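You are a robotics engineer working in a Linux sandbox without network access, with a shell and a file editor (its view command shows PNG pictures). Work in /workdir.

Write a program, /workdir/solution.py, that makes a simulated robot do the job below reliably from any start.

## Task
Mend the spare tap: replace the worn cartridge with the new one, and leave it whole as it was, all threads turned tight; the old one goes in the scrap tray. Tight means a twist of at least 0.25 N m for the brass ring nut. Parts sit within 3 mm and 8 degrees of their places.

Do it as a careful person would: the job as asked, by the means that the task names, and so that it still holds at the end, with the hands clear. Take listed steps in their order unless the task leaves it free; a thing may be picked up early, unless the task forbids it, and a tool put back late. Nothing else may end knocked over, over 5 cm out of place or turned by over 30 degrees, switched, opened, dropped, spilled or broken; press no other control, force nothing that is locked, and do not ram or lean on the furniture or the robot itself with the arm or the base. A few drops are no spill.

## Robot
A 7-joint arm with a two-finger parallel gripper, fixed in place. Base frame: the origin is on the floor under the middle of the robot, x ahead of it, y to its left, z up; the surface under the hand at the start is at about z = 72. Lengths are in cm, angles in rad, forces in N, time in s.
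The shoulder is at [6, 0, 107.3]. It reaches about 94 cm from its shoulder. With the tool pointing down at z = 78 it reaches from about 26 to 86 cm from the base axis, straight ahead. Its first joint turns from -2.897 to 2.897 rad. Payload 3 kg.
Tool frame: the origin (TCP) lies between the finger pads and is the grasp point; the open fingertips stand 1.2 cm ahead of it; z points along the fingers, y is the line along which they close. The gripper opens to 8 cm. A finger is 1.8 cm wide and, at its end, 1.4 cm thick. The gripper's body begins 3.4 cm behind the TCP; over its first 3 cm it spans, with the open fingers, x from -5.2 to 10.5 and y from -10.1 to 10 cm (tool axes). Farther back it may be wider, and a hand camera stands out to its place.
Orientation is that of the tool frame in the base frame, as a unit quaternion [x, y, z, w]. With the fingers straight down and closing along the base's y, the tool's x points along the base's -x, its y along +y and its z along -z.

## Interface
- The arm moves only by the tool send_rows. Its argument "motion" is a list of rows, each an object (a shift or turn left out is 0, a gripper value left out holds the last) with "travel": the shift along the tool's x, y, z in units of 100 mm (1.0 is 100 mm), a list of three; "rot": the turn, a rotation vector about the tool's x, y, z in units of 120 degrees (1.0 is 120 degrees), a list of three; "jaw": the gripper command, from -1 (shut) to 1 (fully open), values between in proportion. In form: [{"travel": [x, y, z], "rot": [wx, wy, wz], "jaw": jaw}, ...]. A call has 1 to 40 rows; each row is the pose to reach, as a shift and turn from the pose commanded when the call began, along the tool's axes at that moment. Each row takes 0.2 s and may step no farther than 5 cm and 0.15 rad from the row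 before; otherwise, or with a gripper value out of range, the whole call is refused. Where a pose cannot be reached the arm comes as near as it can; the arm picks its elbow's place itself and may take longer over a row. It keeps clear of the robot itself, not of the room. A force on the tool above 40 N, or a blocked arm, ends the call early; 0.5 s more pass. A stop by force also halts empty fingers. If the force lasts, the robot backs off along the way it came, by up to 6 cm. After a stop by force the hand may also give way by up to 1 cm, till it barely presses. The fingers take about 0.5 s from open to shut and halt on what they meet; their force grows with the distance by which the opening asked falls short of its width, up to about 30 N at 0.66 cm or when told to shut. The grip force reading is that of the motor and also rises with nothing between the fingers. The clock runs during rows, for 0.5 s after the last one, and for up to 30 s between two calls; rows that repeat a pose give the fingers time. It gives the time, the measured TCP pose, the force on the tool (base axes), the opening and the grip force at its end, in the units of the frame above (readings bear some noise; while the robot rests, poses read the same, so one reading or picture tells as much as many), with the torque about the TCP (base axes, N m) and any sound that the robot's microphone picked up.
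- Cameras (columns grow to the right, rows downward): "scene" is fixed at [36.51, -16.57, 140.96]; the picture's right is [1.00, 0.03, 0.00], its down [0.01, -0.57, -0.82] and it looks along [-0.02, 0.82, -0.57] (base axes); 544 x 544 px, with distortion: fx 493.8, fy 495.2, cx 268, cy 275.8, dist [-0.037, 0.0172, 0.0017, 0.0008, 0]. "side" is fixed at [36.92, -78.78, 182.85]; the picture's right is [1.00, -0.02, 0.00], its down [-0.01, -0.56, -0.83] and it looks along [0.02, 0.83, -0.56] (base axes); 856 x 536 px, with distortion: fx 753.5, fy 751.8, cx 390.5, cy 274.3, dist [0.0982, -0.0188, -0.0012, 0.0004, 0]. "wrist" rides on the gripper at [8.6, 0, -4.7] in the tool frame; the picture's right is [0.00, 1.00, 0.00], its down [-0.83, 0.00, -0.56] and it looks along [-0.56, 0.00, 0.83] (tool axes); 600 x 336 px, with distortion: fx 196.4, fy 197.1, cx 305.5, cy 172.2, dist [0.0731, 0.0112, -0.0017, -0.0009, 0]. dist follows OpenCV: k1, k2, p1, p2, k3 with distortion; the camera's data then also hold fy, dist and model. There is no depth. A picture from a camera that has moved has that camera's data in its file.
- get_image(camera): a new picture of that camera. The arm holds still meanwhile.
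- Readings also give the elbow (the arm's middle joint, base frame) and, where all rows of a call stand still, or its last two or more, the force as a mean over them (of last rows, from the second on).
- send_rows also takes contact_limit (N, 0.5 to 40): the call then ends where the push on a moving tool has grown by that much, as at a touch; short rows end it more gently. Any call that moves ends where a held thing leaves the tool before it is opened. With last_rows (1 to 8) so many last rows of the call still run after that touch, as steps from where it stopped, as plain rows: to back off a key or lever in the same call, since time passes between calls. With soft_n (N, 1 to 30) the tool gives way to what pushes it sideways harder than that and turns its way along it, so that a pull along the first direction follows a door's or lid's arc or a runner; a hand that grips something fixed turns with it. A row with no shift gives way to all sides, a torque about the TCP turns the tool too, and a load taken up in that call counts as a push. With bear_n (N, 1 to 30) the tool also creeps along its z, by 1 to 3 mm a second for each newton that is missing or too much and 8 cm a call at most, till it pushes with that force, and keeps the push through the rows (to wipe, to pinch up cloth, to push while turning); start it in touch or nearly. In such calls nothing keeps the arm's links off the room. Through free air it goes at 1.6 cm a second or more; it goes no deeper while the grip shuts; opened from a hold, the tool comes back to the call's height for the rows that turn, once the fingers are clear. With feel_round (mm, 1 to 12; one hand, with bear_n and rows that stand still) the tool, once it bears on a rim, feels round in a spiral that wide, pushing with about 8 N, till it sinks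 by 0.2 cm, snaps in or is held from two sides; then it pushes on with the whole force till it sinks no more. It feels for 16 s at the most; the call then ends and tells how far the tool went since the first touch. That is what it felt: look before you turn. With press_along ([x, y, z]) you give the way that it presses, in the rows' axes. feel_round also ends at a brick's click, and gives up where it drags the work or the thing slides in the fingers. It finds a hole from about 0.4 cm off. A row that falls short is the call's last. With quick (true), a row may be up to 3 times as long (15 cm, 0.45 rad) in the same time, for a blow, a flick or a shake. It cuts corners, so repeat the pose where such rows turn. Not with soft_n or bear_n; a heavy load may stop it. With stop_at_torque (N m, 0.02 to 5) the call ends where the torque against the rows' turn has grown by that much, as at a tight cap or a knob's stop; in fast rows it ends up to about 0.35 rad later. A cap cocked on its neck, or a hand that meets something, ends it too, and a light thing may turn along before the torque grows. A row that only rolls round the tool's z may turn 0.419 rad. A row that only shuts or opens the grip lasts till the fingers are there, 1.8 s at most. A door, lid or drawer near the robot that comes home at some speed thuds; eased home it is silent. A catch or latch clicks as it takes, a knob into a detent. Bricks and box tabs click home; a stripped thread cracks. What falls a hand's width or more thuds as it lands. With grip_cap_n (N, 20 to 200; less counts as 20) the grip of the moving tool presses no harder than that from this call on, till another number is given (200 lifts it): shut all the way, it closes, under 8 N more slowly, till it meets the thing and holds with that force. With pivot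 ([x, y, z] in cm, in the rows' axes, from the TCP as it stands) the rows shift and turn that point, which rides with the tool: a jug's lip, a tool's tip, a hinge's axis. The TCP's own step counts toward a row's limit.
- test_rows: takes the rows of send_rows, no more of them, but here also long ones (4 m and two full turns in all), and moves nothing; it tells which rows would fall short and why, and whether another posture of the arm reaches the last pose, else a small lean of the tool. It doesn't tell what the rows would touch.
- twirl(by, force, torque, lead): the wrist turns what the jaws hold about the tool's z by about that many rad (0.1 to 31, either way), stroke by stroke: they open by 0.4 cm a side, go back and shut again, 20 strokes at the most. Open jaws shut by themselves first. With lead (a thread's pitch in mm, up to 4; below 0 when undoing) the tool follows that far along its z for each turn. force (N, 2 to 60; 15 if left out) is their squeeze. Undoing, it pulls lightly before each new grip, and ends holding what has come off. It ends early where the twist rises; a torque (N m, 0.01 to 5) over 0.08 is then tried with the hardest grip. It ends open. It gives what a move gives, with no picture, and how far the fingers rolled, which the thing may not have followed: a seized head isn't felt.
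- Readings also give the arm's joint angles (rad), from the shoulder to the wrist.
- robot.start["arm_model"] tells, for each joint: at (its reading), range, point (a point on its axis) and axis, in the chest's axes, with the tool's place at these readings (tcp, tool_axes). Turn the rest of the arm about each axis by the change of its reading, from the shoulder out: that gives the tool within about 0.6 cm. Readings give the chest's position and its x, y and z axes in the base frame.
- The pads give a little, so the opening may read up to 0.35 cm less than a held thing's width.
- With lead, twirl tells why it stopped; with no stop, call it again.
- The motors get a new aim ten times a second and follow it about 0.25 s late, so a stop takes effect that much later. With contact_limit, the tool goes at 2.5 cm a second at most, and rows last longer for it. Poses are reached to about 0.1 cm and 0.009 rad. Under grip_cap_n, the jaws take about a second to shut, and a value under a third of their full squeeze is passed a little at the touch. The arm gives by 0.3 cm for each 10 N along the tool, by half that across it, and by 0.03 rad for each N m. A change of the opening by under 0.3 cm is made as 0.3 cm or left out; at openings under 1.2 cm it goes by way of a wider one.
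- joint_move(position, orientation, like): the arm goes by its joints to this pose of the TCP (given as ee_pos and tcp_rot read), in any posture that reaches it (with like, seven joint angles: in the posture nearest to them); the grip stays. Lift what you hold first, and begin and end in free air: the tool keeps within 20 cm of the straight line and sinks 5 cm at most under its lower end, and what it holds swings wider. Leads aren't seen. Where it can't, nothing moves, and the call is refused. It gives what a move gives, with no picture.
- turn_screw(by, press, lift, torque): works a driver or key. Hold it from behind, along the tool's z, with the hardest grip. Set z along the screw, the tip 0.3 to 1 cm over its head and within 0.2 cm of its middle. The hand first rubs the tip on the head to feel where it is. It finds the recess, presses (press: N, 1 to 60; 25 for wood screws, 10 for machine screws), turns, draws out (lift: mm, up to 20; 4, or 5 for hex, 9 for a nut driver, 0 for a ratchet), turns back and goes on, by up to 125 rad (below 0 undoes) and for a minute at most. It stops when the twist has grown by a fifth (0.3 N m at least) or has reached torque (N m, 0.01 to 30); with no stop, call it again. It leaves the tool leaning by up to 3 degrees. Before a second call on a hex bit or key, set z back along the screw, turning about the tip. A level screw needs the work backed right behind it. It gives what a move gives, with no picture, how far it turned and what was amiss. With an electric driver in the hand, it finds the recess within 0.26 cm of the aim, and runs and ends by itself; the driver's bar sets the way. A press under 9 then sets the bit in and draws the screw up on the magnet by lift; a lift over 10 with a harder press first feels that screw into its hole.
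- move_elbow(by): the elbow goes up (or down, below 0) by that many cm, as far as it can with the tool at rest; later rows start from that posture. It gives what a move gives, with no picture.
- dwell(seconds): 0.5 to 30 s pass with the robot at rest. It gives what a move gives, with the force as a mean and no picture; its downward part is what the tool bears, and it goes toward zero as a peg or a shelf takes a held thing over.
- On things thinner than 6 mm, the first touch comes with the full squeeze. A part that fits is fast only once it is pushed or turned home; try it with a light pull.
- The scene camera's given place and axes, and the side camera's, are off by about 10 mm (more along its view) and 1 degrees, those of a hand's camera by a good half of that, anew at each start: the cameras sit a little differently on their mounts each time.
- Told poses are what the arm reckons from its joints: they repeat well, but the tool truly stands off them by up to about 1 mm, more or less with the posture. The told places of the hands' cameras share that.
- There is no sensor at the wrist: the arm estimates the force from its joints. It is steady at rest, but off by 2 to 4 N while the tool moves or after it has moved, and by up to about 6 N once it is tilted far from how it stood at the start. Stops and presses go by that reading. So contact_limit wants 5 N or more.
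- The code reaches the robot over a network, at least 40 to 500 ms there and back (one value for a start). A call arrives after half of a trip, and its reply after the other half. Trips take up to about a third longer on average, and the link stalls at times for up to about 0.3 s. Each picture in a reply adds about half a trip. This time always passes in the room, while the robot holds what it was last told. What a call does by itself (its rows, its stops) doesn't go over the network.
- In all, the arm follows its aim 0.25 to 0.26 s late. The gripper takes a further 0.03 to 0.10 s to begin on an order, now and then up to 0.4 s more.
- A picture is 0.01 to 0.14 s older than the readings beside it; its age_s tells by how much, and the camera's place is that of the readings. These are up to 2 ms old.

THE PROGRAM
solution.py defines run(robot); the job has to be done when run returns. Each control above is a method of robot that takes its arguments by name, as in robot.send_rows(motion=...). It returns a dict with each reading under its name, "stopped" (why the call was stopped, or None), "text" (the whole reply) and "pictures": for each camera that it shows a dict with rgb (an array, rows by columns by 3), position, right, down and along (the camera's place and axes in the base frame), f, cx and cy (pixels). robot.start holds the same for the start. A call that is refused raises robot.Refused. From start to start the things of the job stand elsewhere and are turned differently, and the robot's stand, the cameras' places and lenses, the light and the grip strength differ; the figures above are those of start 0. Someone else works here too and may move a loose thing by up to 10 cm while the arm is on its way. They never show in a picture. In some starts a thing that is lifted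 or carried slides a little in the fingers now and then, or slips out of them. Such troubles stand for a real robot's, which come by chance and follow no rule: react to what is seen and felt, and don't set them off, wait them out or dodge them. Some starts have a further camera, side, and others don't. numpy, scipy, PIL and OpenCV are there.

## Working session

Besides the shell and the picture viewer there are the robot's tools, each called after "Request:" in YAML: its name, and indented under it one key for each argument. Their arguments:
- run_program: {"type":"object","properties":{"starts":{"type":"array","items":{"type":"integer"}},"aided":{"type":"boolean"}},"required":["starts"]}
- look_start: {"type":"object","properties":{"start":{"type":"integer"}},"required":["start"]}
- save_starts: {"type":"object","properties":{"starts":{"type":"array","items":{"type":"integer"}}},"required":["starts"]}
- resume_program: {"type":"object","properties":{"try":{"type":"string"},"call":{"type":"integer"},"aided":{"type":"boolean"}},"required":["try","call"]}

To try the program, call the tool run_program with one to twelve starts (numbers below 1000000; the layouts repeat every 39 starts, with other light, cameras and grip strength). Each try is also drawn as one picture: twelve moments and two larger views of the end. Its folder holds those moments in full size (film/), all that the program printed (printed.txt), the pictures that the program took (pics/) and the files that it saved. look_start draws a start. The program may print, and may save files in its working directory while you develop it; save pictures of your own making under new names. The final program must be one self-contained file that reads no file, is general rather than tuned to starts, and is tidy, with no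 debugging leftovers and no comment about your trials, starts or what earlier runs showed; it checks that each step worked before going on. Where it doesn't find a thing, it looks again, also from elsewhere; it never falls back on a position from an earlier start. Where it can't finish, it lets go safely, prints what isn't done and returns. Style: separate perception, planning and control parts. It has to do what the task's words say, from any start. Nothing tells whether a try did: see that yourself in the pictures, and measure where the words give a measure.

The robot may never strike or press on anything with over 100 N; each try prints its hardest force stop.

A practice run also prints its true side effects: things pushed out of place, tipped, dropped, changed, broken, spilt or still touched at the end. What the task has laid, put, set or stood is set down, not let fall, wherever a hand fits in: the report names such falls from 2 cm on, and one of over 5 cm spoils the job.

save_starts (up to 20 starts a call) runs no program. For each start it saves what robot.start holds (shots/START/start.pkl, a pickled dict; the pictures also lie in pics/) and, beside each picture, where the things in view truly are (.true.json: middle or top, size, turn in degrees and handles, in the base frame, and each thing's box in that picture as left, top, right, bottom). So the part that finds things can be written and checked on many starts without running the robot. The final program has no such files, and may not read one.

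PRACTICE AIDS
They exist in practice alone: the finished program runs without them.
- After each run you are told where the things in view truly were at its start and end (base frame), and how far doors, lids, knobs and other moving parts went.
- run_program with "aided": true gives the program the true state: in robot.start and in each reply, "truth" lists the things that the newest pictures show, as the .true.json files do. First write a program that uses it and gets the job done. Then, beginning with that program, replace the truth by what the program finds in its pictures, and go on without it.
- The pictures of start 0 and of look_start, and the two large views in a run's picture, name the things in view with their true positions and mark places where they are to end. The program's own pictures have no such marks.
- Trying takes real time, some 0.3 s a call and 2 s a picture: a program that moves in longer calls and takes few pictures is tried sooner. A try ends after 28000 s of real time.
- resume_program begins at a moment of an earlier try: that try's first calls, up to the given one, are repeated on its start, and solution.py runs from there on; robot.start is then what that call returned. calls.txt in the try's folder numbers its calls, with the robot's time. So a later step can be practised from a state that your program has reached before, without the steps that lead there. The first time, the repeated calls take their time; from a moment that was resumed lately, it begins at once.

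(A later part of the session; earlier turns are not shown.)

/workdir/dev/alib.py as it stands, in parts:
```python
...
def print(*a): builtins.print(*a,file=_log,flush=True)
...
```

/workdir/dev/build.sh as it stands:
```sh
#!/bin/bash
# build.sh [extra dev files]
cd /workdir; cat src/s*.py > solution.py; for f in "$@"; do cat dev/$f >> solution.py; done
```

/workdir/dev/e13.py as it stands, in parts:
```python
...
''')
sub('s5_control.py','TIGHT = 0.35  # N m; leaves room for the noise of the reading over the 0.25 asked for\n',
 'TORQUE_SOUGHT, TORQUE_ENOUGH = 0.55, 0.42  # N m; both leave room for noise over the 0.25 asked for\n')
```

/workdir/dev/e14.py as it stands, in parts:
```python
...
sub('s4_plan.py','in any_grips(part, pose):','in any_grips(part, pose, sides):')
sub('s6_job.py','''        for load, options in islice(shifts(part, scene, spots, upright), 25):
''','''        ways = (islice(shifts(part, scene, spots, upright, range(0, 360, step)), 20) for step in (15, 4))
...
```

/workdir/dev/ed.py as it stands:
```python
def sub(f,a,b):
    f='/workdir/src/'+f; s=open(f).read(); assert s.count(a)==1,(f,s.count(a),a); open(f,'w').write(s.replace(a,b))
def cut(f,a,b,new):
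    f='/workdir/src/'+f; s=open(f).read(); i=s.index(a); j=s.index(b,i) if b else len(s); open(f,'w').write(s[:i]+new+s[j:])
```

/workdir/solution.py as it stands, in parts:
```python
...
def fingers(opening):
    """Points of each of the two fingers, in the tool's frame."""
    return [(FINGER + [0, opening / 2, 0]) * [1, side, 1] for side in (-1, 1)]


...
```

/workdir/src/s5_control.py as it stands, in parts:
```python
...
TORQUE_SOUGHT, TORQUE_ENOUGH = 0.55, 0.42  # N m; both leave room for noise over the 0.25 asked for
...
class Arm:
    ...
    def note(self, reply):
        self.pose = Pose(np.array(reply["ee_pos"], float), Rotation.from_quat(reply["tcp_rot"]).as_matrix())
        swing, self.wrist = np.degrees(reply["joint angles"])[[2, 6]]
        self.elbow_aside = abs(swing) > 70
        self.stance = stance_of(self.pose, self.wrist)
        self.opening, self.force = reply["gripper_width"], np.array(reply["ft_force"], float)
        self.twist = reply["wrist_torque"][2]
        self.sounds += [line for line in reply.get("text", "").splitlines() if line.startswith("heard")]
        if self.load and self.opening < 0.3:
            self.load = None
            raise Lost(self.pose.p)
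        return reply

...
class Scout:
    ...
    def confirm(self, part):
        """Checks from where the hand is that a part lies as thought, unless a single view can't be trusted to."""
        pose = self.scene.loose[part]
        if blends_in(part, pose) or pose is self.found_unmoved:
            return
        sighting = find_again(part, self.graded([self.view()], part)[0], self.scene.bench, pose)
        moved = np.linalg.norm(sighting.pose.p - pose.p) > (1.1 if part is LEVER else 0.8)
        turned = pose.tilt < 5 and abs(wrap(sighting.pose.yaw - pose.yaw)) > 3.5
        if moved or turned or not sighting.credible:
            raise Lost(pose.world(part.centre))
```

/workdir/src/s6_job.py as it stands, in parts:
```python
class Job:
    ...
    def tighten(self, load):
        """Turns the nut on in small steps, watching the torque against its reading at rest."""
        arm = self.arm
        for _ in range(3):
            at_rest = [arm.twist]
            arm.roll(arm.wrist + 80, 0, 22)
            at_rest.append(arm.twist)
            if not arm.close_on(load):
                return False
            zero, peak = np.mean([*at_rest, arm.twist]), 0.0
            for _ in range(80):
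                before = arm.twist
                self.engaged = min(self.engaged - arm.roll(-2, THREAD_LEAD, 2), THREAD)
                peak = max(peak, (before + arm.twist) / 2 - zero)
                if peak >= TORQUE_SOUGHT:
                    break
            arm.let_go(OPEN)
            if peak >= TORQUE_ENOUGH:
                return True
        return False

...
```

Request:
run_program:
  starts: [171,172,173,174,175,176,177,178,179,180,181,182]

```text
start 171: the program ran to its end; ended at 422 s after 204 calls; force stops 0; side effects: none; picture: runs/068_start171/film.png
truly, at the start (base frame, cm): new cartridge middle [34.3, 68.1, 76.5], turned -5.0 degrees; chrome dome middle [47.7, 60.5, 85.5], turned -45.0 degrees; chrome lever middle [50.6, 57.6, 89.0], turned -45.0 degrees; scrap tray top [58.7, 41.0, 73.4], turned -45.0 degrees
truly, at the end (base frame, cm): new cartridge middle [47.6, 60.4, 85.7], turned -44.0 degrees; chrome dome middle [47.7, 60.5, 85.5], turned -45.0 degrees; chrome lever middle [50.6, 57.6, 89.0], turned -45.0 degrees; worn cartridge middle [58.8, 41.1, 76.9], turned 0.0 degrees; scrap tray top [58.7, 41.0, 73.4], turned -45.0 degrees; spare tap middle [51.4, 56.8, 79.3], turned -45.0 degrees; green work board middle [49.1, 59.1, 72.5], turned -45.0 degrees; scrap tray middle [58.7, 41.0, 74.1], turned -45.0 degrees
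Done: take off the lever
Done: take off the dome
Done: take off the ring nut
Done: put the worn cartridge in the scrap tray
Done: fit the new cartridge
Done: fit the ring nut
Done: fit the dome
Done: fit the lever

start 172: the program ran to its end; ended at 447 s after 213 calls; force stops 0; side effects: none; picture: runs/068_start172/film.png
truly, at the start (base frame, cm): new cartridge middle [30.8, 71.7, 76.5], turned -5.0 degrees; chrome dome middle [44.2, 64.0, 85.5], turned -45.0 degrees; chrome lever middle [47.1, 61.1, 89.0], turned -45.0 degrees; scrap tray top [55.2, 44.5, 73.4], turned -45.0 degrees
truly, at the end (base frame, cm): new cartridge middle [44.1, 64.0, 85.7], turned -46.0 degrees; chrome dome middle [44.1, 64.0, 85.5], turned -47.0 degrees; chrome lever middle [46.8, 61.0, 89.0], turned -48.0 degrees; worn cartridge middle [55.1, 44.7, 76.9], turned 0.0 degrees; scrap tray top [55.2, 44.6, 73.4], turned -45.0 degrees; spare tap middle [47.6, 60.2, 79.3], turned -47.0 degrees; green work board middle [45.6, 62.6, 72.5], turned -45.0 degrees; scrap tray middle [55.2, 44.6, 74.1], turned -45.0 degrees
Done: take off the lever
Done: take off the dome
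Done: take off the ring nut
Done: put the worn cartridge in the scrap tray
Done: fit the new cartridge
Done: fit the ring nut
Done: fit the dome
Done: fit the lever

start 173: the program ran to its end; ended at 473 s after 209 calls; force stops 0; side effects: none; picture: runs/068_start173/film.png
truly, at the start (base frame, cm): new cartridge middle [44.9, 64.6, 76.5], turned -5.0 degrees; chrome dome middle [58.3, 56.9, 85.5], turned -45.0 degrees; chrome lever middle [61.2, 54.0, 89.0], turned -45.0 degrees; scrap tray top [69.3, 37.5, 73.4], turned -45.0 degrees
truly, at the end (base frame, cm): new cartridge middle [58.2, 56.9, 85.7], turned -45.0 degrees; chrome dome middle [58.2, 57.0, 85.5], turned -44.0 degrees; chrome lever middle [61.1, 54.1, 89.0], turned -45.0 degrees; worn cartridge middle [69.3, 37.5, 76.9], turned 0.0 degrees; scrap tray top [69.3, 37.5, 73.4], turned -45.0 degrees; spare tap middle [61.9, 53.3, 79.3], turned -45.0 degrees; green work board middle [59.8, 55.5, 72.5], turned -45.0 degrees; scrap tray middle [69.3, 37.5, 74.1], turned -45.0 degrees
Done: take off the lever
Done: take off the dome
Done: take off the ring nut
Done: put the worn cartridge in the scrap tray
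Done: fit the new cartridge
Done: fit the ring nut
Done: fit the dome
Done: fit the lever

start 174: the program ran to its end; ended at 521 s after 239 calls; force stops 0; side effects: none; picture: runs/068_start174/film.png
truly, at the start (base frame, cm): new cartridge middle [41.4, 68.1, 76.5], turned -5.0 degrees; chrome dome middle [54.8, 60.5, 85.5], turned -45.0 degrees; chrome lever middle [57.7, 57.6, 89.0], turned -45.0 degrees; scrap tray top [65.8, 41.0, 73.4], turned -45.0 degrees
truly, at the end (base frame, cm): new cartridge middle [54.7, 60.5, 85.7], turned -45.0 degrees; chrome dome middle [54.8, 60.5, 85.5], turned -46.0 degrees; chrome lever middle [57.6, 57.6, 89.0], turned -46.0 degrees; worn cartridge middle [65.9, 41.1, 76.9], turned 0.0 degrees; scrap tray top [65.8, 41.0, 73.4], turned -45.0 degrees; spare tap middle [58.5, 56.8, 79.3], turned -46.0 degrees; green work board middle [56.2, 59.0, 72.5], turned -45.0 degrees; scrap tray middle [65.8, 41.0, 74.1], turned -45.0 degrees
Done: take off the lever
Done: take off the dome
Done: take off the ring nut
Done: put the worn cartridge in the scrap tray
Done: fit the new cartridge
Done: fit the ring nut
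Done: fit the dome
Done: fit the lever

start 175: the program ran to its end; ended at 522 s after 224 calls; force stops 0; side effects: none; picture: runs/068_start175/film.png
truly, at the start (base frame, cm): new cartridge middle [35.4, 79.0, 76.5], turned 30.0 degrees; chrome dome middle [47.7, 67.5, 85.5], turned -45.0 degrees; chrome lever middle [50.6, 64.7, 89.0], turned -45.0 degrees; scrap tray top [58.7, 48.1, 73.4], turned -45.0 degrees
truly, at the end (base frame, cm): new cartridge middle [47.7, 67.5, 85.7], turned -46.0 degrees; chrome dome middle [47.7, 67.6, 85.5], turned -47.0 degrees; chrome lever middle [50.5, 64.6, 89.0], turned -47.0 degrees; worn cartridge middle [58.7, 48.0, 76.9], turned 0.0 degrees; scrap tray top [58.7, 48.1, 73.4], turned -45.0 degrees; spare tap middle [51.4, 63.8, 79.3], turned -46.0 degrees; green work board middle [49.2, 66.1, 72.5], turned -45.0 degrees; scrap tray middle [58.7, 48.1, 74.1], turned -45.0 degrees
Done: take off the lever
Done: take off the dome
Done: take off the ring nut
Done: put the worn cartridge in the scrap tray
Done: fit the new cartridge
Done: fit the ring nut
Done: fit the dome
Done: fit the lever

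start 176: the program ran to its end; ended at 442 s after 203 calls; force stops 0; side effects: none; picture: runs/068_start176/film.png
truly, at the start (base frame, cm): new cartridge middle [30.6, 66.4, 76.5], turned -140.0 degrees; chrome dome middle [44.2, 56.9, 85.5], turned -45.0 degrees; chrome lever middle [47.1, 54.0, 89.0], turned -45.0 degrees; scrap tray top [55.2, 37.5, 73.4], turned -45.0 degrees; spare tap middle [47.9, 53.2, 79.3], turned -45.0 degrees; green work board middle [45.6, 55.5, 72.5], turned -45.0 degrees
truly, at the end (base frame, cm): new cartridge middle [44.1, 56.9, 85.7], turned -44.0 degrees; chrome dome middle [44.2, 56.9, 85.5], turned -45.0 degrees; chrome lever middle [47.1, 54.1, 89.0], turned -44.0 degrees; worn cartridge middle [55.1, 37.3, 76.9], turned 0.0 degrees; scrap tray top [55.2, 37.5, 73.4], turned -45.0 degrees; spare tap middle [47.9, 53.2, 79.3], turned -45.0 degrees; green work board middle [45.6, 55.5, 72.5], turned -45.0 degrees; scrap tray middle [55.2, 37.5, 74.1], turned -45.0 degrees
Done: take off the lever
Done: take off the dome
Done: take off the ring nut
Done: put the worn cartridge in the scrap tray
Done: fit the new cartridge
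Done: fit the ring nut
Done: fit the dome
Done: fit the lever

start 177: the program ran to its end; ended at 460 s after 205 calls; force stops 0; side effects: none; picture: runs/068_start177/film.png
truly, at the start (base frame, cm): new cartridge middle [28.9, 68.5, 76.5], turned -67.0 degrees; chrome dome middle [40.7, 60.5, 85.5], turned -45.0 degrees; chrome lever middle [43.5, 57.6, 89.0], turned -45.0 degrees; scrap tray top [51.6, 41.0, 73.4], turned -45.0 degrees
truly, at the end (base frame, cm): new cartridge middle [40.7, 60.4, 85.7], turned -48.0 degrees; chrome dome middle [40.8, 60.5, 85.5], turned -48.0 degrees; chrome lever middle [43.6, 57.6, 89.0], turned -47.0 degrees; worn cartridge middle [51.8, 41.0, 76.9], turned 0.0 degrees; scrap tray top [51.6, 41.0, 73.4], turned -45.0 degrees; spare tap middle [44.3, 56.7, 79.3], turned -48.0 degrees; green work board middle [42.1, 59.1, 72.5], turned -45.0 degrees; scrap tray middle [51.6, 41.0, 74.1], turned -45.0 degrees
Done: take off the lever
Done: take off the dome
Done: take off the ring nut
Done: put the worn cartridge in the scrap tray
Done: fit the new cartridge
Done: fit the ring nut
Done: fit the dome
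Done: fit the lever

start 178: the program ran to its end; ended at 567 s after 255 calls; force stops 0; side effects: none; picture: runs/068_start178/film.png
truly, at the start (base frame, cm): new cartridge middle [39.4, 63.6, 76.5], turned 145.0 degrees; chrome dome middle [51.3, 56.9, 85.5], turned -45.0 degrees; chrome lever middle [54.1, 54.0, 89.0], turned -45.0 degrees; scrap tray top [62.2, 37.5, 73.4], turned -45.0 degrees; scrap tray middle [62.2, 37.5, 74.1], turned -45.0 degrees
truly, at the end (base frame, cm): new cartridge middle [51.1, 56.8, 85.7], turned -43.0 degrees; chrome dome middle [51.2, 56.9, 85.5], turned -59.0 degrees; chrome lever middle [54.1, 54.1, 89.0], turned -44.0 degrees; worn cartridge middle [62.3, 37.4, 76.9], turned 0.0 degrees; scrap tray top [62.2, 37.5, 73.4], turned -45.0 degrees; spare tap middle [54.9, 53.3, 79.3], turned -44.0 degrees; green work board middle [52.7, 55.5, 72.5], turned -45.0 degrees; scrap tray middle [62.2, 37.5, 74.1], turned -45.0 degrees
Done: take off the lever
Done: take off the dome
Done: take off the ring nut
Done: put the worn cartridge in the scrap tray
Done: fit the new cartridge
Done: fit the ring nut
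Done: fit the dome
Done: fit the lever

start 179: the program ran to its end; ended at 538 s after 254 calls; force stops 0; side effects: none; picture: runs/068_start179/film.png
truly, at the start (base frame, cm): new cartridge middle [33.0, 76.2, 76.5], turned -20.0 degrees; chrome dome middle [47.7, 67.5, 85.5], turned -45.0 degrees; chrome lever middle [50.6, 64.7, 89.0], turned -45.0 degrees; scrap tray top [58.7, 48.1, 73.4], turned -45.0 degrees
truly, at the end (base frame, cm): new cartridge middle [47.6, 67.6, 85.7], turned -45.0 degrees; chrome dome middle [47.7, 67.7, 85.5], turned -46.0 degrees; chrome lever middle [50.5, 64.8, 89.0], turned -45.0 degrees; worn cartridge middle [58.8, 48.1, 76.9], turned 0.0 degrees; scrap tray top [58.7, 48.1, 73.4], turned -45.0 degrees; spare tap middle [51.3, 63.9, 79.3], turned -46.0 degrees; green work board middle [49.2, 66.1, 72.5], turned -45.0 degrees; scrap tray middle [58.7, 48.1, 74.1], turned -45.0 degrees
Done: take off the lever
Done: take off the dome
Done: take off the ring nut
Done: put the worn cartridge in the scrap tray
Done: fit the new cartridge
Done: fit the ring nut
Done: fit the dome
Done: fit the lever

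start 180: the program ran to its end; ended at 425 s after 198 calls; force stops 0; side effects: none; picture: runs/068_start180/film.png
truly, at the start (base frame, cm): new cartridge middle [45.2, 60.1, 76.5], turned -9.0 degrees; chrome dome middle [54.8, 53.4, 85.5], turned -45.0 degrees; chrome lever middle [57.7, 50.5, 89.0], turned -45.0 degrees; scrap tray top [65.8, 33.9, 73.4], turned -45.0 degrees
truly, at the end (base frame, cm): new cartridge middle [54.7, 53.4, 85.7], turned -45.0 degrees; chrome dome middle [54.8, 53.4, 85.5], turned -60.0 degrees; chrome lever middle [57.6, 50.4, 89.0], turned -47.0 degrees; worn cartridge middle [65.8, 34.0, 76.9], turned 0.0 degrees; scrap tray top [65.8, 33.9, 73.4], turned -45.0 degrees; spare tap middle [58.5, 49.7, 79.3], turned -45.0 degrees; green work board middle [56.2, 52.0, 72.5], turned -45.0 degrees; scrap tray middle [65.8, 33.9, 74.1], turned -45.0 degrees
Done: take off the lever
Done: take off the dome
Done: take off the ring nut
Done: put the worn cartridge in the scrap tray
Done: fit the new cartridge
Done: fit the ring nut
Done: fit the dome
Done: fit the lever

start 181: the program ran to its end; ended at 506 s after 229 calls; force stops 0; side effects: none; picture: runs/068_start181/film.png
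truly, at the start (base frame, cm): new cartridge middle [33.6, 77.7, 76.5], turned -101.0 degrees; chrome dome middle [47.7, 67.5, 85.5], turned -45.0 degrees; chrome lever middle [50.6, 64.7, 89.0], turned -45.0 degrees; scrap tray top [58.7, 48.1, 73.4], turned -45.0 degrees; scrap tray middle [58.7, 48.1, 74.1], turned -45.0 degrees
truly, at the end (base frame, cm): new cartridge middle [47.7, 67.5, 85.7], turned -44.0 degrees; chrome dome middle [47.7, 67.5, 85.5], turned -45.0 degrees; chrome lever middle [50.6, 64.7, 89.0], turned -45.0 degrees; worn cartridge middle [58.8, 48.1, 76.9], turned 0.0 degrees; scrap tray top [58.7, 48.1, 73.4], turned -45.0 degrees; spare tap middle [51.4, 63.8, 79.3], turned -45.0 degrees; green work board middle [49.2, 66.1, 72.5], turned -45.0 degrees; scrap tray middle [58.7, 48.1, 74.1], turned -45.0 degrees
Done: take off the lever
Done: take off the dome
Done: take off the ring nut
Done: put the worn cartridge in the scrap tray
Done: fit the new cartridge
Done: fit the ring nut
Done: fit the dome
Done: fit the lever

start 182: the program ran to its end; ended at 542 s after 254 calls; force stops 0; side effects: none; picture: runs/068_start182/film.png
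truly, at the start (base frame, cm): new cartridge middle [35.4, 78.5, 76.5], turned -152.0 degrees; chrome dome middle [47.7, 67.5, 85.5], turned -45.0 degrees; chrome lever middle [50.6, 64.7, 89.0], turned -45.0 degrees; scrap tray top [58.7, 48.1, 73.4], turned -45.0 degrees; scrap tray middle [58.7, 48.1, 74.1], turned -45.0 degrees
truly, at the end (base frame, cm): new cartridge middle [47.6, 67.5, 85.7], turned -46.0 degrees; chrome dome middle [47.7, 67.6, 85.5], turned -45.0 degrees; chrome lever middle [50.6, 64.7, 89.0], turned -45.0 degrees; worn cartridge middle [58.8, 48.1, 76.9], turned 1.0 degrees; scrap tray top [58.7, 48.1, 73.4], turned -45.0 degrees; spare tap middle [51.4, 63.9, 79.3], turned -45.0 degrees; green work board middle [49.2, 66.1, 72.5], turned -45.0 degrees; scrap tray middle [58.7, 48.1, 74.1], turned -45.0 degrees
Done: take off the lever
Done: take off the dome
Done: take off the ring nut
Done: put the worn cartridge in the scrap tray
Done: fit the new cartridge
Done: fit the ring nut
Done: fit the dome
Done: fit the lever
```

View /workdir/runs/068_start178/film.png

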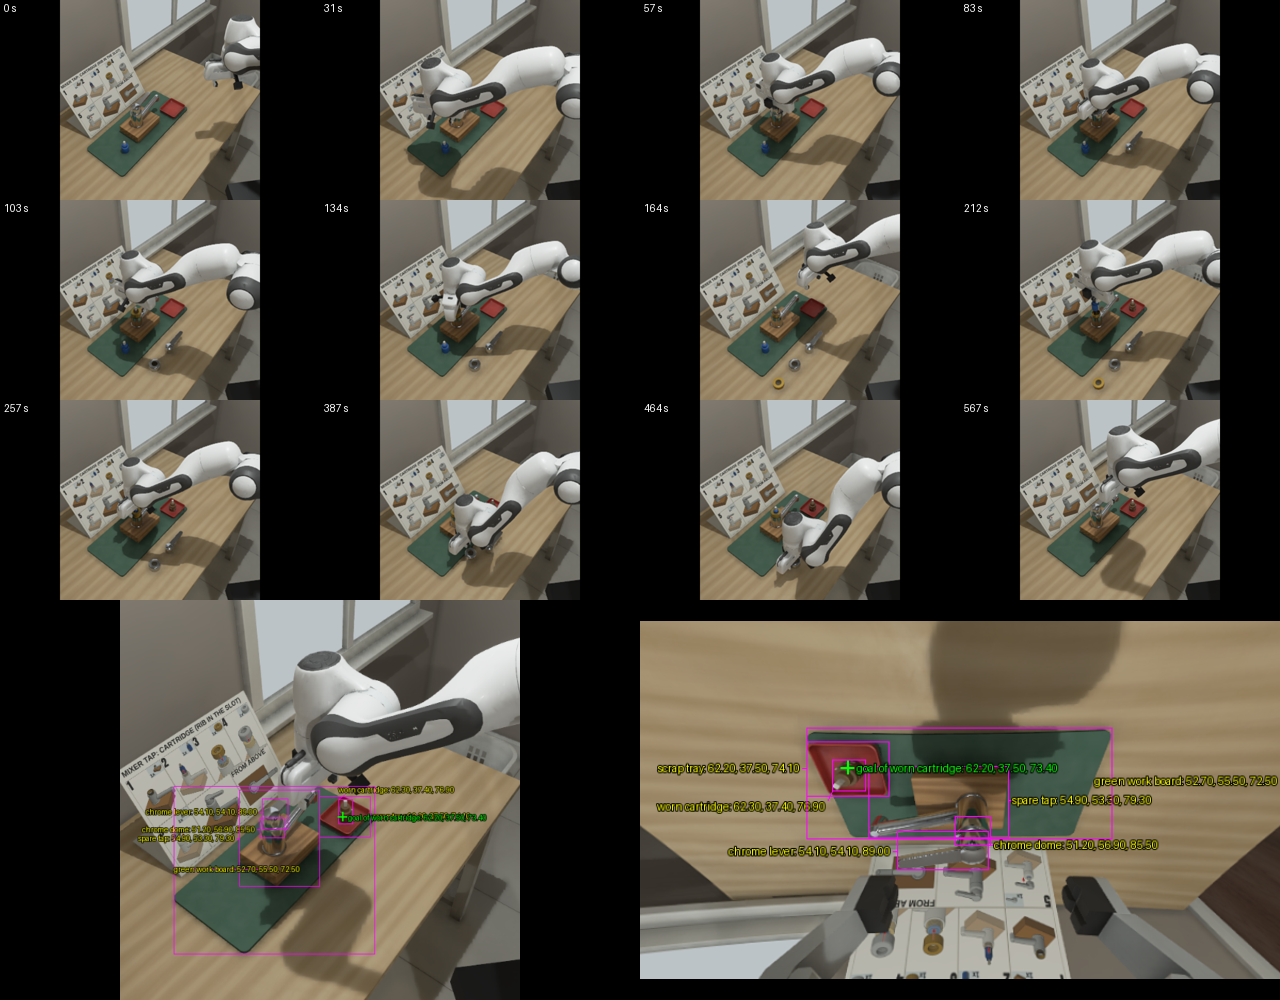

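```bash
cd /workdir; cp solution.py solution_final_068.py; head -5 runs/068_start178/calls.txt; ls runs/068_start178 | head -8; cat dev/tz.sh
```

```text
1 3.3 s get_image
2 3.4 s get_image
3 7.3 s send_rows
4 7.3 s get_image
5 9.3 s send_rows
calls.txt
film
film.png
pics
printed.txt
solution.py
#!/bin/bash
# torque readings while tightening
for r in "$@"; do echo -n "$r: "; grep -E 'tighten|twirl<' $r/log.txt | python3 -c "
import sys,re
out=[]
for l in sys.stdin:
    m=re.search(r'Tz (-?[\d.]+)',l); q=re.search(r'q7 (-?\d+)',l); w=re.search(r' w ([\d.]+)',l)
    if 'twirl<' in l: out.append('TW'+re.search(r'rolled: (-?[\d.]+)',l).group(1))
    elif 'close_on' in l: out.append('| grip(%s q%s)'%(m.group(1),q.group(1)))
    elif 'let_go' in l: out.append('open(%s)'%m.group(1))
    elif ' n40 ' in l: out.append('stop(q%s %s)'%(q.group(1),m.group(1)))
    elif ' n1 ' in l and m: out.append(m.group(1).replace('0.','.'))
print(' '.join(out))"; grep -E '## measure_tap' $r/log.txt | sed -E 's/.*yaw (-?[0-9.]+).*/\1/' | tr '\n' ' '; echo; done
```

```bash
cd /workdir/dev && python - <<'E'
from ed import *
sub('s5_control.py', '''        if self.load and self.opening < 0.3:
            self.load = None
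''', '''        if self.load and self.opening < 0.3:
            print(f"The {self.load.part.name} slipped out of the fingers.")
            self.load = None
''')
sub('s5_control.py', '''        if moved or turned or not sighting.credible:
''', '''        if moved or turned or not sighting.credible:
            print(f"The {part.name} is not seen where it was.")
''')
sub('s6_job.py', '''            if peak >= TORQUE_ENOUGH:
''', '''            if peak >= TORQUE_ENOUGH:
                print(f"The ring nut took a twist of about {peak:.2f} N m.")
''')
E
cd /workdir; dev/build.sh; python dev/unused.py; awk 'length>120{print FILENAME": "FNR": "length}' solution.py
```

```text
def run
1710 lines
```

Request:
run_program:
  starts: [183,184,185,186,187,188,189,190,191,192,193,194]

```text
start 183: the program ran to its end; ended at 505 s after 221 calls; force stops 0; side effects: none; picture: runs/069_start183/film.png
truly, at the start (base frame, cm): new cartridge middle [43.4, 66.8, 76.5], turned -49.0 degrees; chrome dome middle [54.8, 60.5, 85.5], turned -45.0 degrees; chrome lever middle [57.7, 57.6, 89.0], turned -45.0 degrees; scrap tray top [65.8, 41.0, 73.4], turned -45.0 degrees
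truly, at the end (base frame, cm): new cartridge middle [54.8, 60.4, 85.7], turned -45.0 degrees; chrome dome middle [54.8, 60.5, 85.5], turned -45.0 degrees; chrome lever middle [57.7, 57.6, 89.0], turned -45.0 degrees; worn cartridge middle [65.7, 40.8, 76.9], turned 0.0 degrees; scrap tray top [65.8, 41.0, 73.4], turned -45.0 degrees; spare tap middle [58.5, 56.8, 79.3], turned -45.0 degrees; green work board middle [56.2, 59.0, 72.5], turned -45.0 degrees; scrap tray middle [65.8, 41.0, 74.1], turned -45.0 degrees
Done: take off the lever
Done: take off the dome
Done: take off the ring nut
Done: put the worn cartridge in the scrap tray
Done: fit the new cartridge
The ring nut took a twist of about 0.58 N m.
Done: fit the ring nut
Done: fit the dome
Done: fit the lever

start 184: the program ran to its end; ended at 478 s after 223 calls; force stops 0; side effects: none; picture: runs/069_start184/film.png
truly, at the start (base frame, cm): new cartridge middle [41.5, 69.2, 76.5], turned -92.0 degrees; chrome dome middle [51.3, 64.0, 85.5], turned -45.0 degrees; chrome lever middle [54.1, 61.1, 89.0], turned -45.0 degrees; scrap tray top [62.2, 44.5, 73.4], turned -45.0 degrees
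truly, at the end (base frame, cm): new cartridge middle [51.2, 64.1, 85.7], turned -45.0 degrees; chrome dome middle [51.2, 64.1, 85.5], turned -45.0 degrees; chrome lever middle [54.1, 61.3, 89.0], turned -44.0 degrees; worn cartridge middle [62.4, 44.5, 76.9], turned 0.0 degrees; scrap tray top [62.2, 44.6, 73.4], turned -45.0 degrees; spare tap middle [54.9, 60.4, 79.3], turned -45.0 degrees; green work board middle [52.7, 62.6, 72.5], turned -45.0 degrees; scrap tray middle [62.2, 44.6, 74.1], turned -45.0 degrees
Done: take off the lever
Done: take off the dome
Done: take off the ring nut
Done: put the worn cartridge in the scrap tray
Done: fit the new cartridge
The ring nut took a twist of about 0.61 N m.
Done: fit the ring nut
Done: fit the dome
Done: fit the lever

start 185: the program ran to its end; ended at 420 s after 191 calls; force stops 0; side effects: none; picture: runs/069_start185/film.png
truly, at the start (base frame, cm): new cartridge middle [34.1, 63.0, 76.5], turned 29.0 degrees; chrome dome middle [47.7, 53.4, 85.5], turned -45.0 degrees; chrome lever middle [50.6, 50.5, 89.0], turned -45.0 degrees; scrap tray top [58.7, 33.9, 73.4], turned -45.0 degrees
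truly, at the end (base frame, cm): new cartridge middle [47.6, 53.2, 85.7], turned -46.0 degrees; chrome dome middle [47.7, 53.3, 85.5], turned -47.0 degrees; chrome lever middle [50.5, 50.4, 89.0], turned -47.0 degrees; worn cartridge middle [58.5, 33.7, 76.9], turned 0.0 degrees; scrap tray top [58.7, 33.9, 73.4], turned -45.0 degrees; spare tap middle [51.3, 49.5, 79.3], turned -47.0 degrees; green work board middle [49.1, 52.0, 72.5], turned -45.0 degrees; scrap tray middle [58.7, 33.9, 74.1], turned -45.0 degrees
Done: take off the lever
Done: take off the dome
Done: take off the ring nut
Done: put the worn cartridge in the scrap tray
Done: fit the new cartridge
The ring nut took a twist of about 0.67 N m.
Done: fit the ring nut
Done: fit the dome
Done: fit the lever

start 186: the program ran to its end; ended at 668 s after 273 calls; force stops 0; side effects: none; picture: runs/069_start186/film.png
truly, at the start (base frame, cm): new cartridge middle [44.2, 70.2, 76.5], turned -171.0 degrees; chrome dome middle [54.8, 60.5, 85.5], turned -45.0 degrees; chrome lever middle [57.7, 57.6, 89.0], turned -45.0 degrees; scrap tray top [65.8, 41.0, 73.4], turned -45.0 degrees
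truly, at the end (base frame, cm): new cartridge middle [54.8, 60.4, 85.7], turned -44.0 degrees; chrome dome middle [54.8, 60.5, 85.5], turned -52.0 degrees; chrome lever middle [57.7, 57.6, 89.0], turned -45.0 degrees; worn cartridge middle [65.8, 43.5, 75.3], turned 4.0 degrees; scrap tray top [65.8, 41.0, 73.4], turned -45.0 degrees; spare tap middle [58.5, 56.8, 79.3], turned -45.0 degrees; green work board middle [56.2, 59.0, 72.5], turned -45.0 degrees; scrap tray middle [65.8, 41.0, 74.1], turned -45.0 degrees
Done: take off the lever
Done: take off the dome
Done: take off the ring nut
The worn cartridge slipped out of the fingers.
The worn cartridge slipped out of the fingers.
The worn cartridge is not seen where it was.
Done: put the worn cartridge in the scrap tray
The new cartridge slipped out of the fingers.
Done: fit the new cartridge
The ring nut took a twist of about 0.60 N m.
Done: fit the ring nut
Done: fit the dome
Done: fit the lever

start 187: the program ran to its end; ended at 517 s after 233 calls; force stops 0; side effects: none; picture: runs/069_start187/film.png
truly, at the start (base frame, cm): new cartridge middle [30.3, 71.9, 76.5], turned -178.0 degrees; chrome dome middle [40.7, 67.5, 85.5], turned -45.0 degrees; chrome lever middle [43.5, 64.7, 89.0], turned -45.0 degrees; scrap tray top [51.6, 48.1, 73.4], turned -45.0 degrees
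truly, at the end (base frame, cm): new cartridge middle [40.5, 67.6, 85.7], turned -67.0 degrees; chrome dome middle [40.5, 67.6, 85.5], turned -67.0 degrees; chrome lever middle [42.1, 63.8, 89.0], turned -68.0 degrees; worn cartridge middle [51.7, 48.1, 76.9], turned 0.0 degrees; scrap tray top [51.6, 48.1, 73.4], turned -45.0 degrees; spare tap middle [42.5, 62.7, 79.3], turned -67.0 degrees; green work board middle [42.1, 66.1, 72.5], turned -45.0 degrees; scrap tray middle [51.6, 48.1, 74.1], turned -45.0 degrees
Done: take off the lever
Done: take off the dome
Done: take off the ring nut
Done: put the worn cartridge in the scrap tray
Done: fit the new cartridge
The ring nut took a twist of about 0.70 N m.
Done: fit the ring nut
Done: fit the dome
Done: fit the lever

start 188: the program ran to its end; ended at 521 s after 224 calls; force stops 0; side effects: none; picture: runs/069_start188/film.png
truly, at the start (base frame, cm): new cartridge middle [32.9, 57.8, 76.5], turned -123.0 degrees; chrome dome middle [47.7, 46.3, 85.5], turned -45.0 degrees; chrome lever middle [50.6, 43.4, 89.0], turned -45.0 degrees; scrap tray top [58.7, 26.9, 73.4], turned -45.0 degrees; spare tap middle [51.4, 42.6, 79.3], turned -45.0 degrees; green work board middle [49.1, 44.9, 72.5], turned -45.0 degrees
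truly, at the end (base frame, cm): new cartridge middle [47.7, 46.3, 85.7], turned -45.0 degrees; chrome dome middle [47.7, 46.4, 85.5], turned -45.0 degrees; chrome lever middle [50.6, 43.5, 89.0], turned -44.0 degrees; worn cartridge middle [58.9, 27.0, 76.9], turned 0.0 degrees; scrap tray top [58.7, 26.9, 73.4], turned -45.0 degrees; spare tap middle [51.4, 42.6, 79.3], turned -45.0 degrees; green work board middle [49.2, 44.9, 72.5], turned -45.0 degrees; scrap tray middle [58.7, 26.9, 74.1], turned -45.0 degrees
Done: take off the lever
Done: take off the dome
The ring nut slipped out of the fingers.
Done: take off the ring nut
Done: put the worn cartridge in the scrap tray
Done: fit the new cartridge
The ring nut took a twist of about 0.57 N m.
Done: fit the ring nut
Done: fit the dome
Done: fit the lever

start 189: the program ran to its end; ended at 533 s after 245 calls; force stops 0; side effects: none; picture: runs/069_start189/film.png
truly, at the start (base frame, cm): new cartridge middle [41.6, 71.6, 76.5], turned -148.0 degrees; chrome dome middle [51.3, 64.0, 85.5], turned -45.0 degrees; chrome lever middle [54.1, 61.1, 89.0], turned -45.0 degrees; scrap tray top [62.2, 44.5, 73.4], turned -45.0 degrees
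truly, at the end (base frame, cm): new cartridge middle [51.2, 64.1, 85.7], turned -45.0 degrees; chrome dome middle [51.2, 64.1, 85.5], turned -46.0 degrees; chrome lever middle [54.0, 61.1, 89.0], turned -46.0 degrees; worn cartridge middle [62.0, 44.5, 76.9], turned 0.0 degrees; scrap tray top [62.2, 44.6, 73.4], turned -45.0 degrees; spare tap middle [54.9, 60.3, 79.3], turned -46.0 degrees; green work board middle [52.7, 62.6, 72.5], turned -45.0 degrees; scrap tray middle [62.2, 44.6, 74.1], turned -45.0 degrees
Done: take off the lever
Done: take off the dome
Done: take off the ring nut
Done: put the worn cartridge in the scrap tray
Done: fit the new cartridge
The ring nut took a twist of about 0.62 N m.
Done: fit the ring nut
Done: fit the dome
Done: fit the lever

start 190: the program ran to its end; ended at 511 s after 205 calls; force stops 0; side effects: none; picture: runs/069_start190/film.png
truly, at the start (base frame, cm): new cartridge middle [45.9, 68.0, 76.5], turned 14.0 degrees; chrome dome middle [54.8, 60.5, 85.5], turned -45.0 degrees; chrome lever middle [57.7, 57.6, 89.0], turned -45.0 degrees; scrap tray top [65.8, 41.0, 73.4], turned -45.0 degrees
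truly, at the end (base frame, cm): new cartridge middle [54.7, 60.4, 85.7], turned -51.0 degrees; chrome dome middle [54.7, 60.5, 85.5], turned -52.0 degrees; chrome lever middle [57.3, 57.3, 89.0], turned -51.0 degrees; worn cartridge middle [65.9, 41.0, 76.9], turned 0.0 degrees; scrap tray top [65.8, 41.0, 73.4], turned -45.0 degrees; spare tap middle [58.0, 56.4, 79.3], turned -51.0 degrees; green work board middle [56.2, 59.0, 72.5], turned -45.0 degrees; scrap tray middle [65.8, 41.0, 74.1], turned -45.0 degrees
Done: take off the lever
Done: take off the dome
Done: take off the ring nut
Done: put the worn cartridge in the scrap tray
Done: fit the new cartridge
The ring nut took a twist of about 0.57 N m.
Done: fit the ring nut
Done: fit the dome
Done: fit the lever

start 191: the program ran to its end; ended at 625 s after 234 calls; force stops 0; side effects: none; picture: runs/069_start191/film.png
truly, at the start (base frame, cm): new cartridge middle [38.7, 75.6, 76.5], turned -115.0 degrees; chrome dome middle [47.7, 67.5, 85.5], turned -45.0 degrees; chrome lever middle [50.6, 64.7, 89.0], turned -45.0 degrees; scrap tray top [58.7, 48.1, 73.4], turned -45.0 degrees
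truly, at the end (base frame, cm): new cartridge middle [47.5, 67.6, 85.7], turned -44.0 degrees; chrome dome middle [47.6, 67.6, 85.5], turned -45.0 degrees; chrome lever middle [50.4, 64.7, 89.0], turned -45.0 degrees; worn cartridge middle [58.7, 48.2, 76.9], turned 0.0 degrees; scrap tray top [58.7, 48.1, 73.4], turned -45.0 degrees; spare tap middle [51.2, 63.8, 79.3], turned -46.0 degrees; green work board middle [49.2, 66.1, 72.5], turned -45.0 degrees; scrap tray middle [58.7, 48.1, 74.1], turned -45.0 degrees
Done: take off the lever
Done: take off the dome
Done: take off the ring nut
Done: put the worn cartridge in the scrap tray
Done: fit the new cartridge
The ring nut took a twist of about 0.65 N m.
Done: fit the ring nut
Done: fit the dome
Done: fit the lever

start 192: the program ran to its end; ended at 429 s after 204 calls; force stops 0; side effects: none; picture: runs/069_start192/film.png
truly, at the start (base frame, cm): new cartridge middle [38.2, 68.8, 76.5], turned 15.0 degrees; chrome dome middle [47.7, 60.5, 85.5], turned -45.0 degrees; chrome lever middle [50.6, 57.6, 89.0], turned -45.0 degrees; scrap tray top [58.7, 41.0, 73.4], turned -45.0 degrees
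truly, at the end (base frame, cm): new cartridge middle [47.6, 60.6, 85.7], turned -45.0 degrees; chrome dome middle [47.7, 60.6, 85.5], turned -45.0 degrees; chrome lever middle [50.6, 57.7, 89.0], turned -45.0 degrees; worn cartridge middle [58.8, 40.9, 76.9], turned 0.0 degrees; scrap tray top [58.7, 41.0, 73.4], turned -45.0 degrees; spare tap middle [51.4, 56.8, 79.3], turned -45.0 degrees; green work board middle [49.1, 59.1, 72.5], turned -45.0 degrees; scrap tray middle [58.7, 41.0, 74.1], turned -45.0 degrees; tap leaflet middle [61.5, 80.3, 85.3], turned -44.0 degrees
Done: take off the lever
Done: take off the dome
Done: take off the ring nut
Done: put the worn cartridge in the scrap tray
Done: fit the new cartridge
The ring nut took a twist of about 0.57 N m.
Done: fit the ring nut
Done: fit the dome
Done: fit the lever

start 193: the program ran to its end; ended at 565 s after 214 calls; force stops 0; side effects: none; picture: runs/069_start193/film.png
truly, at the start (base frame, cm): new cartridge middle [35.7, 62.2, 76.5], turned -20.0 degrees; chrome dome middle [47.7, 53.4, 85.5], turned -45.0 degrees; chrome lever middle [50.6, 50.5, 89.0], turned -45.0 degrees; scrap tray top [58.7, 33.9, 73.4], turned -45.0 degrees; spare tap middle [51.4, 49.7, 79.3], turned -45.0 degrees; green work board middle [49.1, 52.0, 72.5], turned -45.0 degrees; scrap tray middle [58.7, 33.9, 74.1], turned -45.0 degrees
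truly, at the end (base frame, cm): new cartridge middle [47.6, 53.3, 85.7], turned -45.0 degrees; chrome dome middle [47.7, 53.4, 85.5], turned -45.0 degrees; chrome lever middle [50.5, 50.5, 89.0], turned -45.0 degrees; worn cartridge middle [58.7, 33.9, 76.9], turned 0.0 degrees; scrap tray top [58.7, 33.9, 73.4], turned -45.0 degrees; spare tap middle [51.4, 49.7, 79.3], turned -45.0 degrees; green work board middle [49.1, 52.0, 72.5], turned -45.0 degrees; scrap tray middle [58.7, 33.9, 74.1], turned -45.0 degrees
Done: take off the lever
Done: take off the dome
Done: take off the ring nut
Done: put the worn cartridge in the scrap tray
Done: fit the new cartridge
The ring nut took a twist of about 0.63 N m.
Done: fit the ring nut
Done: fit the dome
The lever is not seen where it was.
Done: fit the lever

start 194: the program ran to its end; ended at 470 s after 210 calls; force stops 0; side effects: none; picture: runs/069_start194/film.png
truly, at the start (base frame, cm): new cartridge middle [35.5, 71.8, 76.5], turned -82.0 degrees; chrome dome middle [47.7, 60.5, 85.5], turned -45.0 degrees; chrome lever middle [50.6, 57.6, 89.0], turned -45.0 degrees; scrap tray top [58.7, 41.0, 73.4], turned -45.0 degrees; scrap tray middle [58.7, 41.0, 74.1], turned -45.0 degrees; spare tap middle [51.4, 56.7, 79.3], turned -45.0 degrees
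truly, at the end (base frame, cm): new cartridge middle [47.6, 60.4, 85.7], turned -45.0 degrees; chrome dome middle [47.7, 60.5, 85.5], turned -45.0 degrees; chrome lever middle [50.5, 57.6, 89.0], turned -45.0 degrees; worn cartridge middle [58.6, 41.0, 76.9], turned 0.0 degrees; scrap tray top [58.7, 41.0, 73.4], turned -45.0 degrees; spare tap middle [51.4, 56.8, 79.3], turned -45.0 degrees; green work board middle [49.1, 59.0, 72.5], turned -45.0 degrees; scrap tray middle [58.7, 41.0, 74.1], turned -45.0 degrees
Done: take off the lever
Done: take off the dome
Done: take off the ring nut
Done: put the worn cartridge in the scrap tray
Done: fit the new cartridge
The ring nut took a twist of about 0.64 N m.
Done: fit the ring nut
Done: fit the dome
Done: fit the lever
```

```bash
cd /workdir; cp solution.py solution_final_069.py; grep -n "twirl" runs/069_start187/calls.txt; sed -n 125,215p runs/069_start187/calls.txt | awk '{printf "%s:%s:%s ", $1,$2,$4}'; echo; ls runs/069_start187/pics | grep -c png; ls runs/069_start187/pics | grep png | tail -22 | tr '\n' ' '
```

```text
117:117 341.9 s twirl
125:351.4:send_rows 126:352.3:send_rows 127:353.2:send_rows 128:354.1:send_rows 129:354.9:send_rows 130:355.8:send_rows 131:356.7:send_rows 132:357.7:send_rows 133:358.6:send_rows 134:359.5:send_rows 135:360.4:send_rows 136:361.3:send_rows 137:362.2:send_rows 138:363.1:send_rows 139:364.0:send_rows 140:364.8:send_rows 141:365.8:send_rows 142:366.6:send_rows 143:367.6:send_rows 144:368.4:send_rows 145:369.3:send_rows 146:370.2:send_rows 147:371.1:send_rows 148:372.0:send_rows 149:372.9:send_rows 150:373.8:send_rows 151:374.7:send_rows 152:375.6:send_rows 153:376.5:send_rows 154:377.4:send_rows 155:378.3:send_rows 156:379.1:send_rows 157:380.1:send_rows 158:381.0:send_rows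 159:381.9:send_rows 160:382.7:send_rows 161:384.4:send_rows 162:385.3:send_rows 163:386.2:send_rows 164:387.1:send_rows 165:387.9:send_rows 166:389.6:send_rows 167:390.5:send_rows 168:391.4:send_rows 169:392.3:send_rows 170:393.2:send_rows 171:394.1:send_rows 172:395.0:send_rows 173:395.9:send_rows 174:396.8:send_rows 175:397.7:send_rows 176:398.6:send_rows 177:399.5:send_rows 178:400.4:send_rows 179:401.3:send_rows 180:402.2:send_rows 181:403.1:send_rows 182:404.0:send_rows 183:404.9:send_rows 184:406.0:send_rows 185:406.9:send_rows 186:407.8:send_rows 187:408.7:send_rows 188:409.6:send_rows 189:410.5:send_rows 190:411.4:send_rows 191:412.3:send_rows 192:413.2:send_rows 193:415.5:send_rows 194:417.2:send_rows 195:419.9:send_rows 196:420.1:get_image 197:423.5:send_rows 198:424.6:send_rows 199:424.8:get_image 200:426.8:send_rows 201:427.0:get_image 202:429.5:send_rows 203:431.0:send_rows 204:436.3:send_rows 205:439.9:send_rows 206:444.7:send_rows 207:447.4:send_rows 208:450.1:send_rows 209:451.4:send_rows 210:453.7:send_rows 211:455.4:send_rows 212:456.9:send_rows 213:457.1:get_image 214:462.5:send_rows 215:463.8:send_rows 
36
039_wrist.png 042_wrist.png 054_wrist.png 056_wrist.png 085_wrist.png 088_wrist.png 090_wrist.png 103_wrist.png 105_wrist.png 108_wrist.png 112_wrist.png 114_wrist.png 127_wrist.png 131_wrist.png 133_wrist.png 141_wrist.png 227_wrist.png 231_wrist.png 233_wrist.png 246_wrist.png 250_wrist.png 252_wrist.png 
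```

```bash
cd /workdir; sed -n 108,126p runs/069_start187/calls.txt | tr '\n' ';'; echo; dev/tz.sh runs/064_start16[0-9] 2>/dev/null | cut -c1-420 | head -24; ls -d runs/06[0-4]* | sed 's/runs\///' | tr '\n' ' '
```

```text
108 255.8 s send_rows;109 257.3 s send_rows;110 263.3 s send_rows;111 267.9 s send_rows;112 269.4 s send_rows;113 271.0 s send_rows;114 271.2 s get_image;115 272.8 s send_rows;116 275.0 s send_rows;117 341.9 s twirl;118 344.5 s send_rows;119 346.0 s send_rows;120 346.9 s send_rows;121 347.8 s send_rows;122 348.7 s send_rows;123 349.6 s send_rows;124 350.4 s send_rows;125 351.4 s send_rows;126 352.3 s send_rows;
runs/064_start16[0-9]: 

060_start1000 060_start1001 060_start1002 060_start1003 060_start1004 060_start1005 060_start1006 060_start1007 060_start1008 060_start1009 060_start1010 060_start1011 061_start1007 062_start1003 063_start1010 064_start1010 
```

```bash
cd /workdir; dev/tz.sh runs/0*_start16[0-9] 2>/dev/null | cut -c1-420 | head -24
cat > solution.py <<'E'
import numpy as np
def run(robot):
    print(robot.start["wrist_torque"], robot.start["ft_force"], robot.start["gripper_width"])
    for i in range(76):
        r = robot.send_rows(motion=[{"travel": [0, 0, 0.2 * 2 / 3600], "rot": [0, 0, 2 / 120]}])
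        s = ''
        if i % 4 == 3 and i > 20:
            t = robot.get_image(camera="wrist").get("truth") or []
            t = t['things'] if isinstance(t, dict) else t
            s = [(x['name'], x.get('yaw')) for x in t if 'tap' in x['name'] or 'nut' in x['name']]
        print(i, np.round(r["wrist_torque"], 2), np.round(r["ft_force"]), round(np.degrees(r["joint angles"][6])), s)
E
```

```text
runs/058_start160: TW17.453 | grip(-0.19 q-65) -.04 -.10 .01 -.06 -.18 -.10 -.15 -.04 -.10 -.08 -.13 -.12 -.04 -.15 -.07 -.07 .00 -.03 .05 -.15 -.02 -.01 -.08 -.06 -.02 -.04 -.07 -.02 -.06 -.01 -.07 .01 -.06 -.02 -.18 -.02 -.04 -.15 -.10 -.08 .10 -.09 -.01 -.08 .07 .05 .13 .20 .14 .08 -.05 .08 .29 .39 .30 .71 open(-0.02)
-44.8 -44.7 -44.7 -44.6 -44.6 -44.6 -44.7 -45.1 -45.1 
runs/058_start161: TW17.279 | grip(-0.06 q-66) .04 .06 .04 .06 -.01 .10 .10 .12 -.02 .02 .05 .12 .16 .22 .20 .28 .28 .23 .26 .17 .21 .15 .15 .07 .00 -.01 .02 -.03 -.03 .04 .09 .02 .12 .13 .13 .14 .21 .22 .25 .27 .27 .16 .20 .15 .10 .10 .03 .08 .06 .03 .08 .10 .08 .09 .15 .10 .11 .10 .15 .00 .20 .21 .24 .39 .52 .55 .65 open(0.05)
-45.1 -45.0 -45.1 -44.2 -44.1 -44.2 -43.8 -44.5 -44.4 
runs/058_start162: TW17.453 | grip(0.12 q-69) .09 -.01 -.04 -.02 -.01 -.07 -.09 -.10 .02 .08 .04 .11 .07 .04 .12 .08 .08 .02 -.04 -.01 -.03 -.13 -.19 .03 .05 .05 -.04 -.01 .07 .21 .08 .15 .14 .22 .10 .24 .23 .10 .03 .12 .15 .16 .21 .46 .32 .65 .72 open(-0.18)
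-44.7 -44.7 -44.6 -44.6 -44.6 -44.7 -44.4 -45.0 -45.1 
runs/058_start163: 
-44.9 
runs/058_start164: TW17.802 | grip(0.01 q-63) .10 .02 -.14 -.10 -.07 -.09 -.09 .00 -.16 -.06 -.12 -.05 -.04 .00 -.15 .09 -.10 .10 -.03 -.22 -.09 .01 -.07 .01 -.13 -.01 -.16 -.01 -.11 .04 -.07 .17 -.06 .06 .35 .28 .41 .43 .21 .04 .14 .08 -.08 .26 .50 .58 open(0.03)
-44.9 -44.8 -44.8 -44.8 -44.8 -44.8 -44.8 -44.9 -44.8 -44.8 
runs/058_start165: TW17.802 | grip(0.11 q-62) .13 .14 .07 .17 .09 .10 .14 .14 .06 .17 .04 .12 .07 .09 .06 .02 -.04 -.02 .03 -.05 .03 .06 .03 .12 .12 .01 .17 .21 .17 .15 .11 .09 .11 .19 .44 .27 .17 .17 -.07 .55 .72 .68 open(0.06)
-45.0 -44.9 -45.0 -44.9 -45.0 -44.9 -45.0 -45.2 -45.2 
runs/058_start166: TW17.453 | grip(-0.09 q-69) -.09 -.08 -.05 -.08 -.15 -.13 -.07 -.04 -.11 -.06 -.06 -.06 .02 .01 -.12 -.07 -.05 -.04 -.05 -.04 -.12 -.08 -.01 -.07 -.07 -.11 -.15 -.18 -.18 -.12 -.13 -.08 -.03 -.02 .01 .02 .02 -.10 -.05 -.08 -.11 .00 .02 .08 .18 .24 .16 .10 -.09 .02 .30 .40 .47 .44 .70 open(0.01)
-44.7 -44.8 -44.8 -44.8 -44.8 -44.7 -44.9 -45.5 -45.6 
runs/058_start167: TW17.453 | grip(0.23 q-65) .08 .18 .10 .03 .17 .17 .11 .08 .07 .15 .13 .28 .17 .10 .11 .12 .04 .01 .08 .11 .11 .04 .13 .08 .00 .18 .16 .18 -.01 .09 .01 .23 .13 .26 .04 .03 .03 .00 .17 -.02 .17 .26 .29 .39 .36 .52 .59 .06 .20 .53 .46 .59 .77 .87 open(0.14)
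-44.8 -44.8 -44.8 -44.9 -44.8 -44.9 -44.8 -44.9 -47.0 -47.1 
runs/058_start168: TW17.628 | grip(-0.24 q-61) -.01 -.05 -.09 -.11 -.07 .01 -.11 .00 -.09 .01 .10 .03 .03 -.09 -.05 .04 -.09 -.09 -.13 -.08 .02 .00 -.13 -.07 -.08 -.24 -.16 -.09 .04 -.06 -.04 -.14 .00 .10 .17 .13 .10 .08 .13 .23 .36 .30 .30 .66 open(-0.16)
-45.0 -45.0 -45.0 -45.0 -45.0 -45.0 -44.9 -45.0 -45.0 
runs/058_start169: TW17.628 | grip(0.17 q-63) .18 .17 .35 .41 .31 .24 .19 .20 .11 .08 -.01 .08 .32 .15 .21 .23 .16 .16 .17 .25 .21 .29 .26 .24 .32 .29 .28 .28 .22 .15 .10 .15 .19 -.03 .18 .33 .26 .45 .65 .74 .80 open(0.32)
-44.8 -44.8 -44.9 -44.9 -44.8 -44.9 -44.7 -44.9 -44.9 -44.8 -44.8 -44.9 
runs/059_start163: 
```

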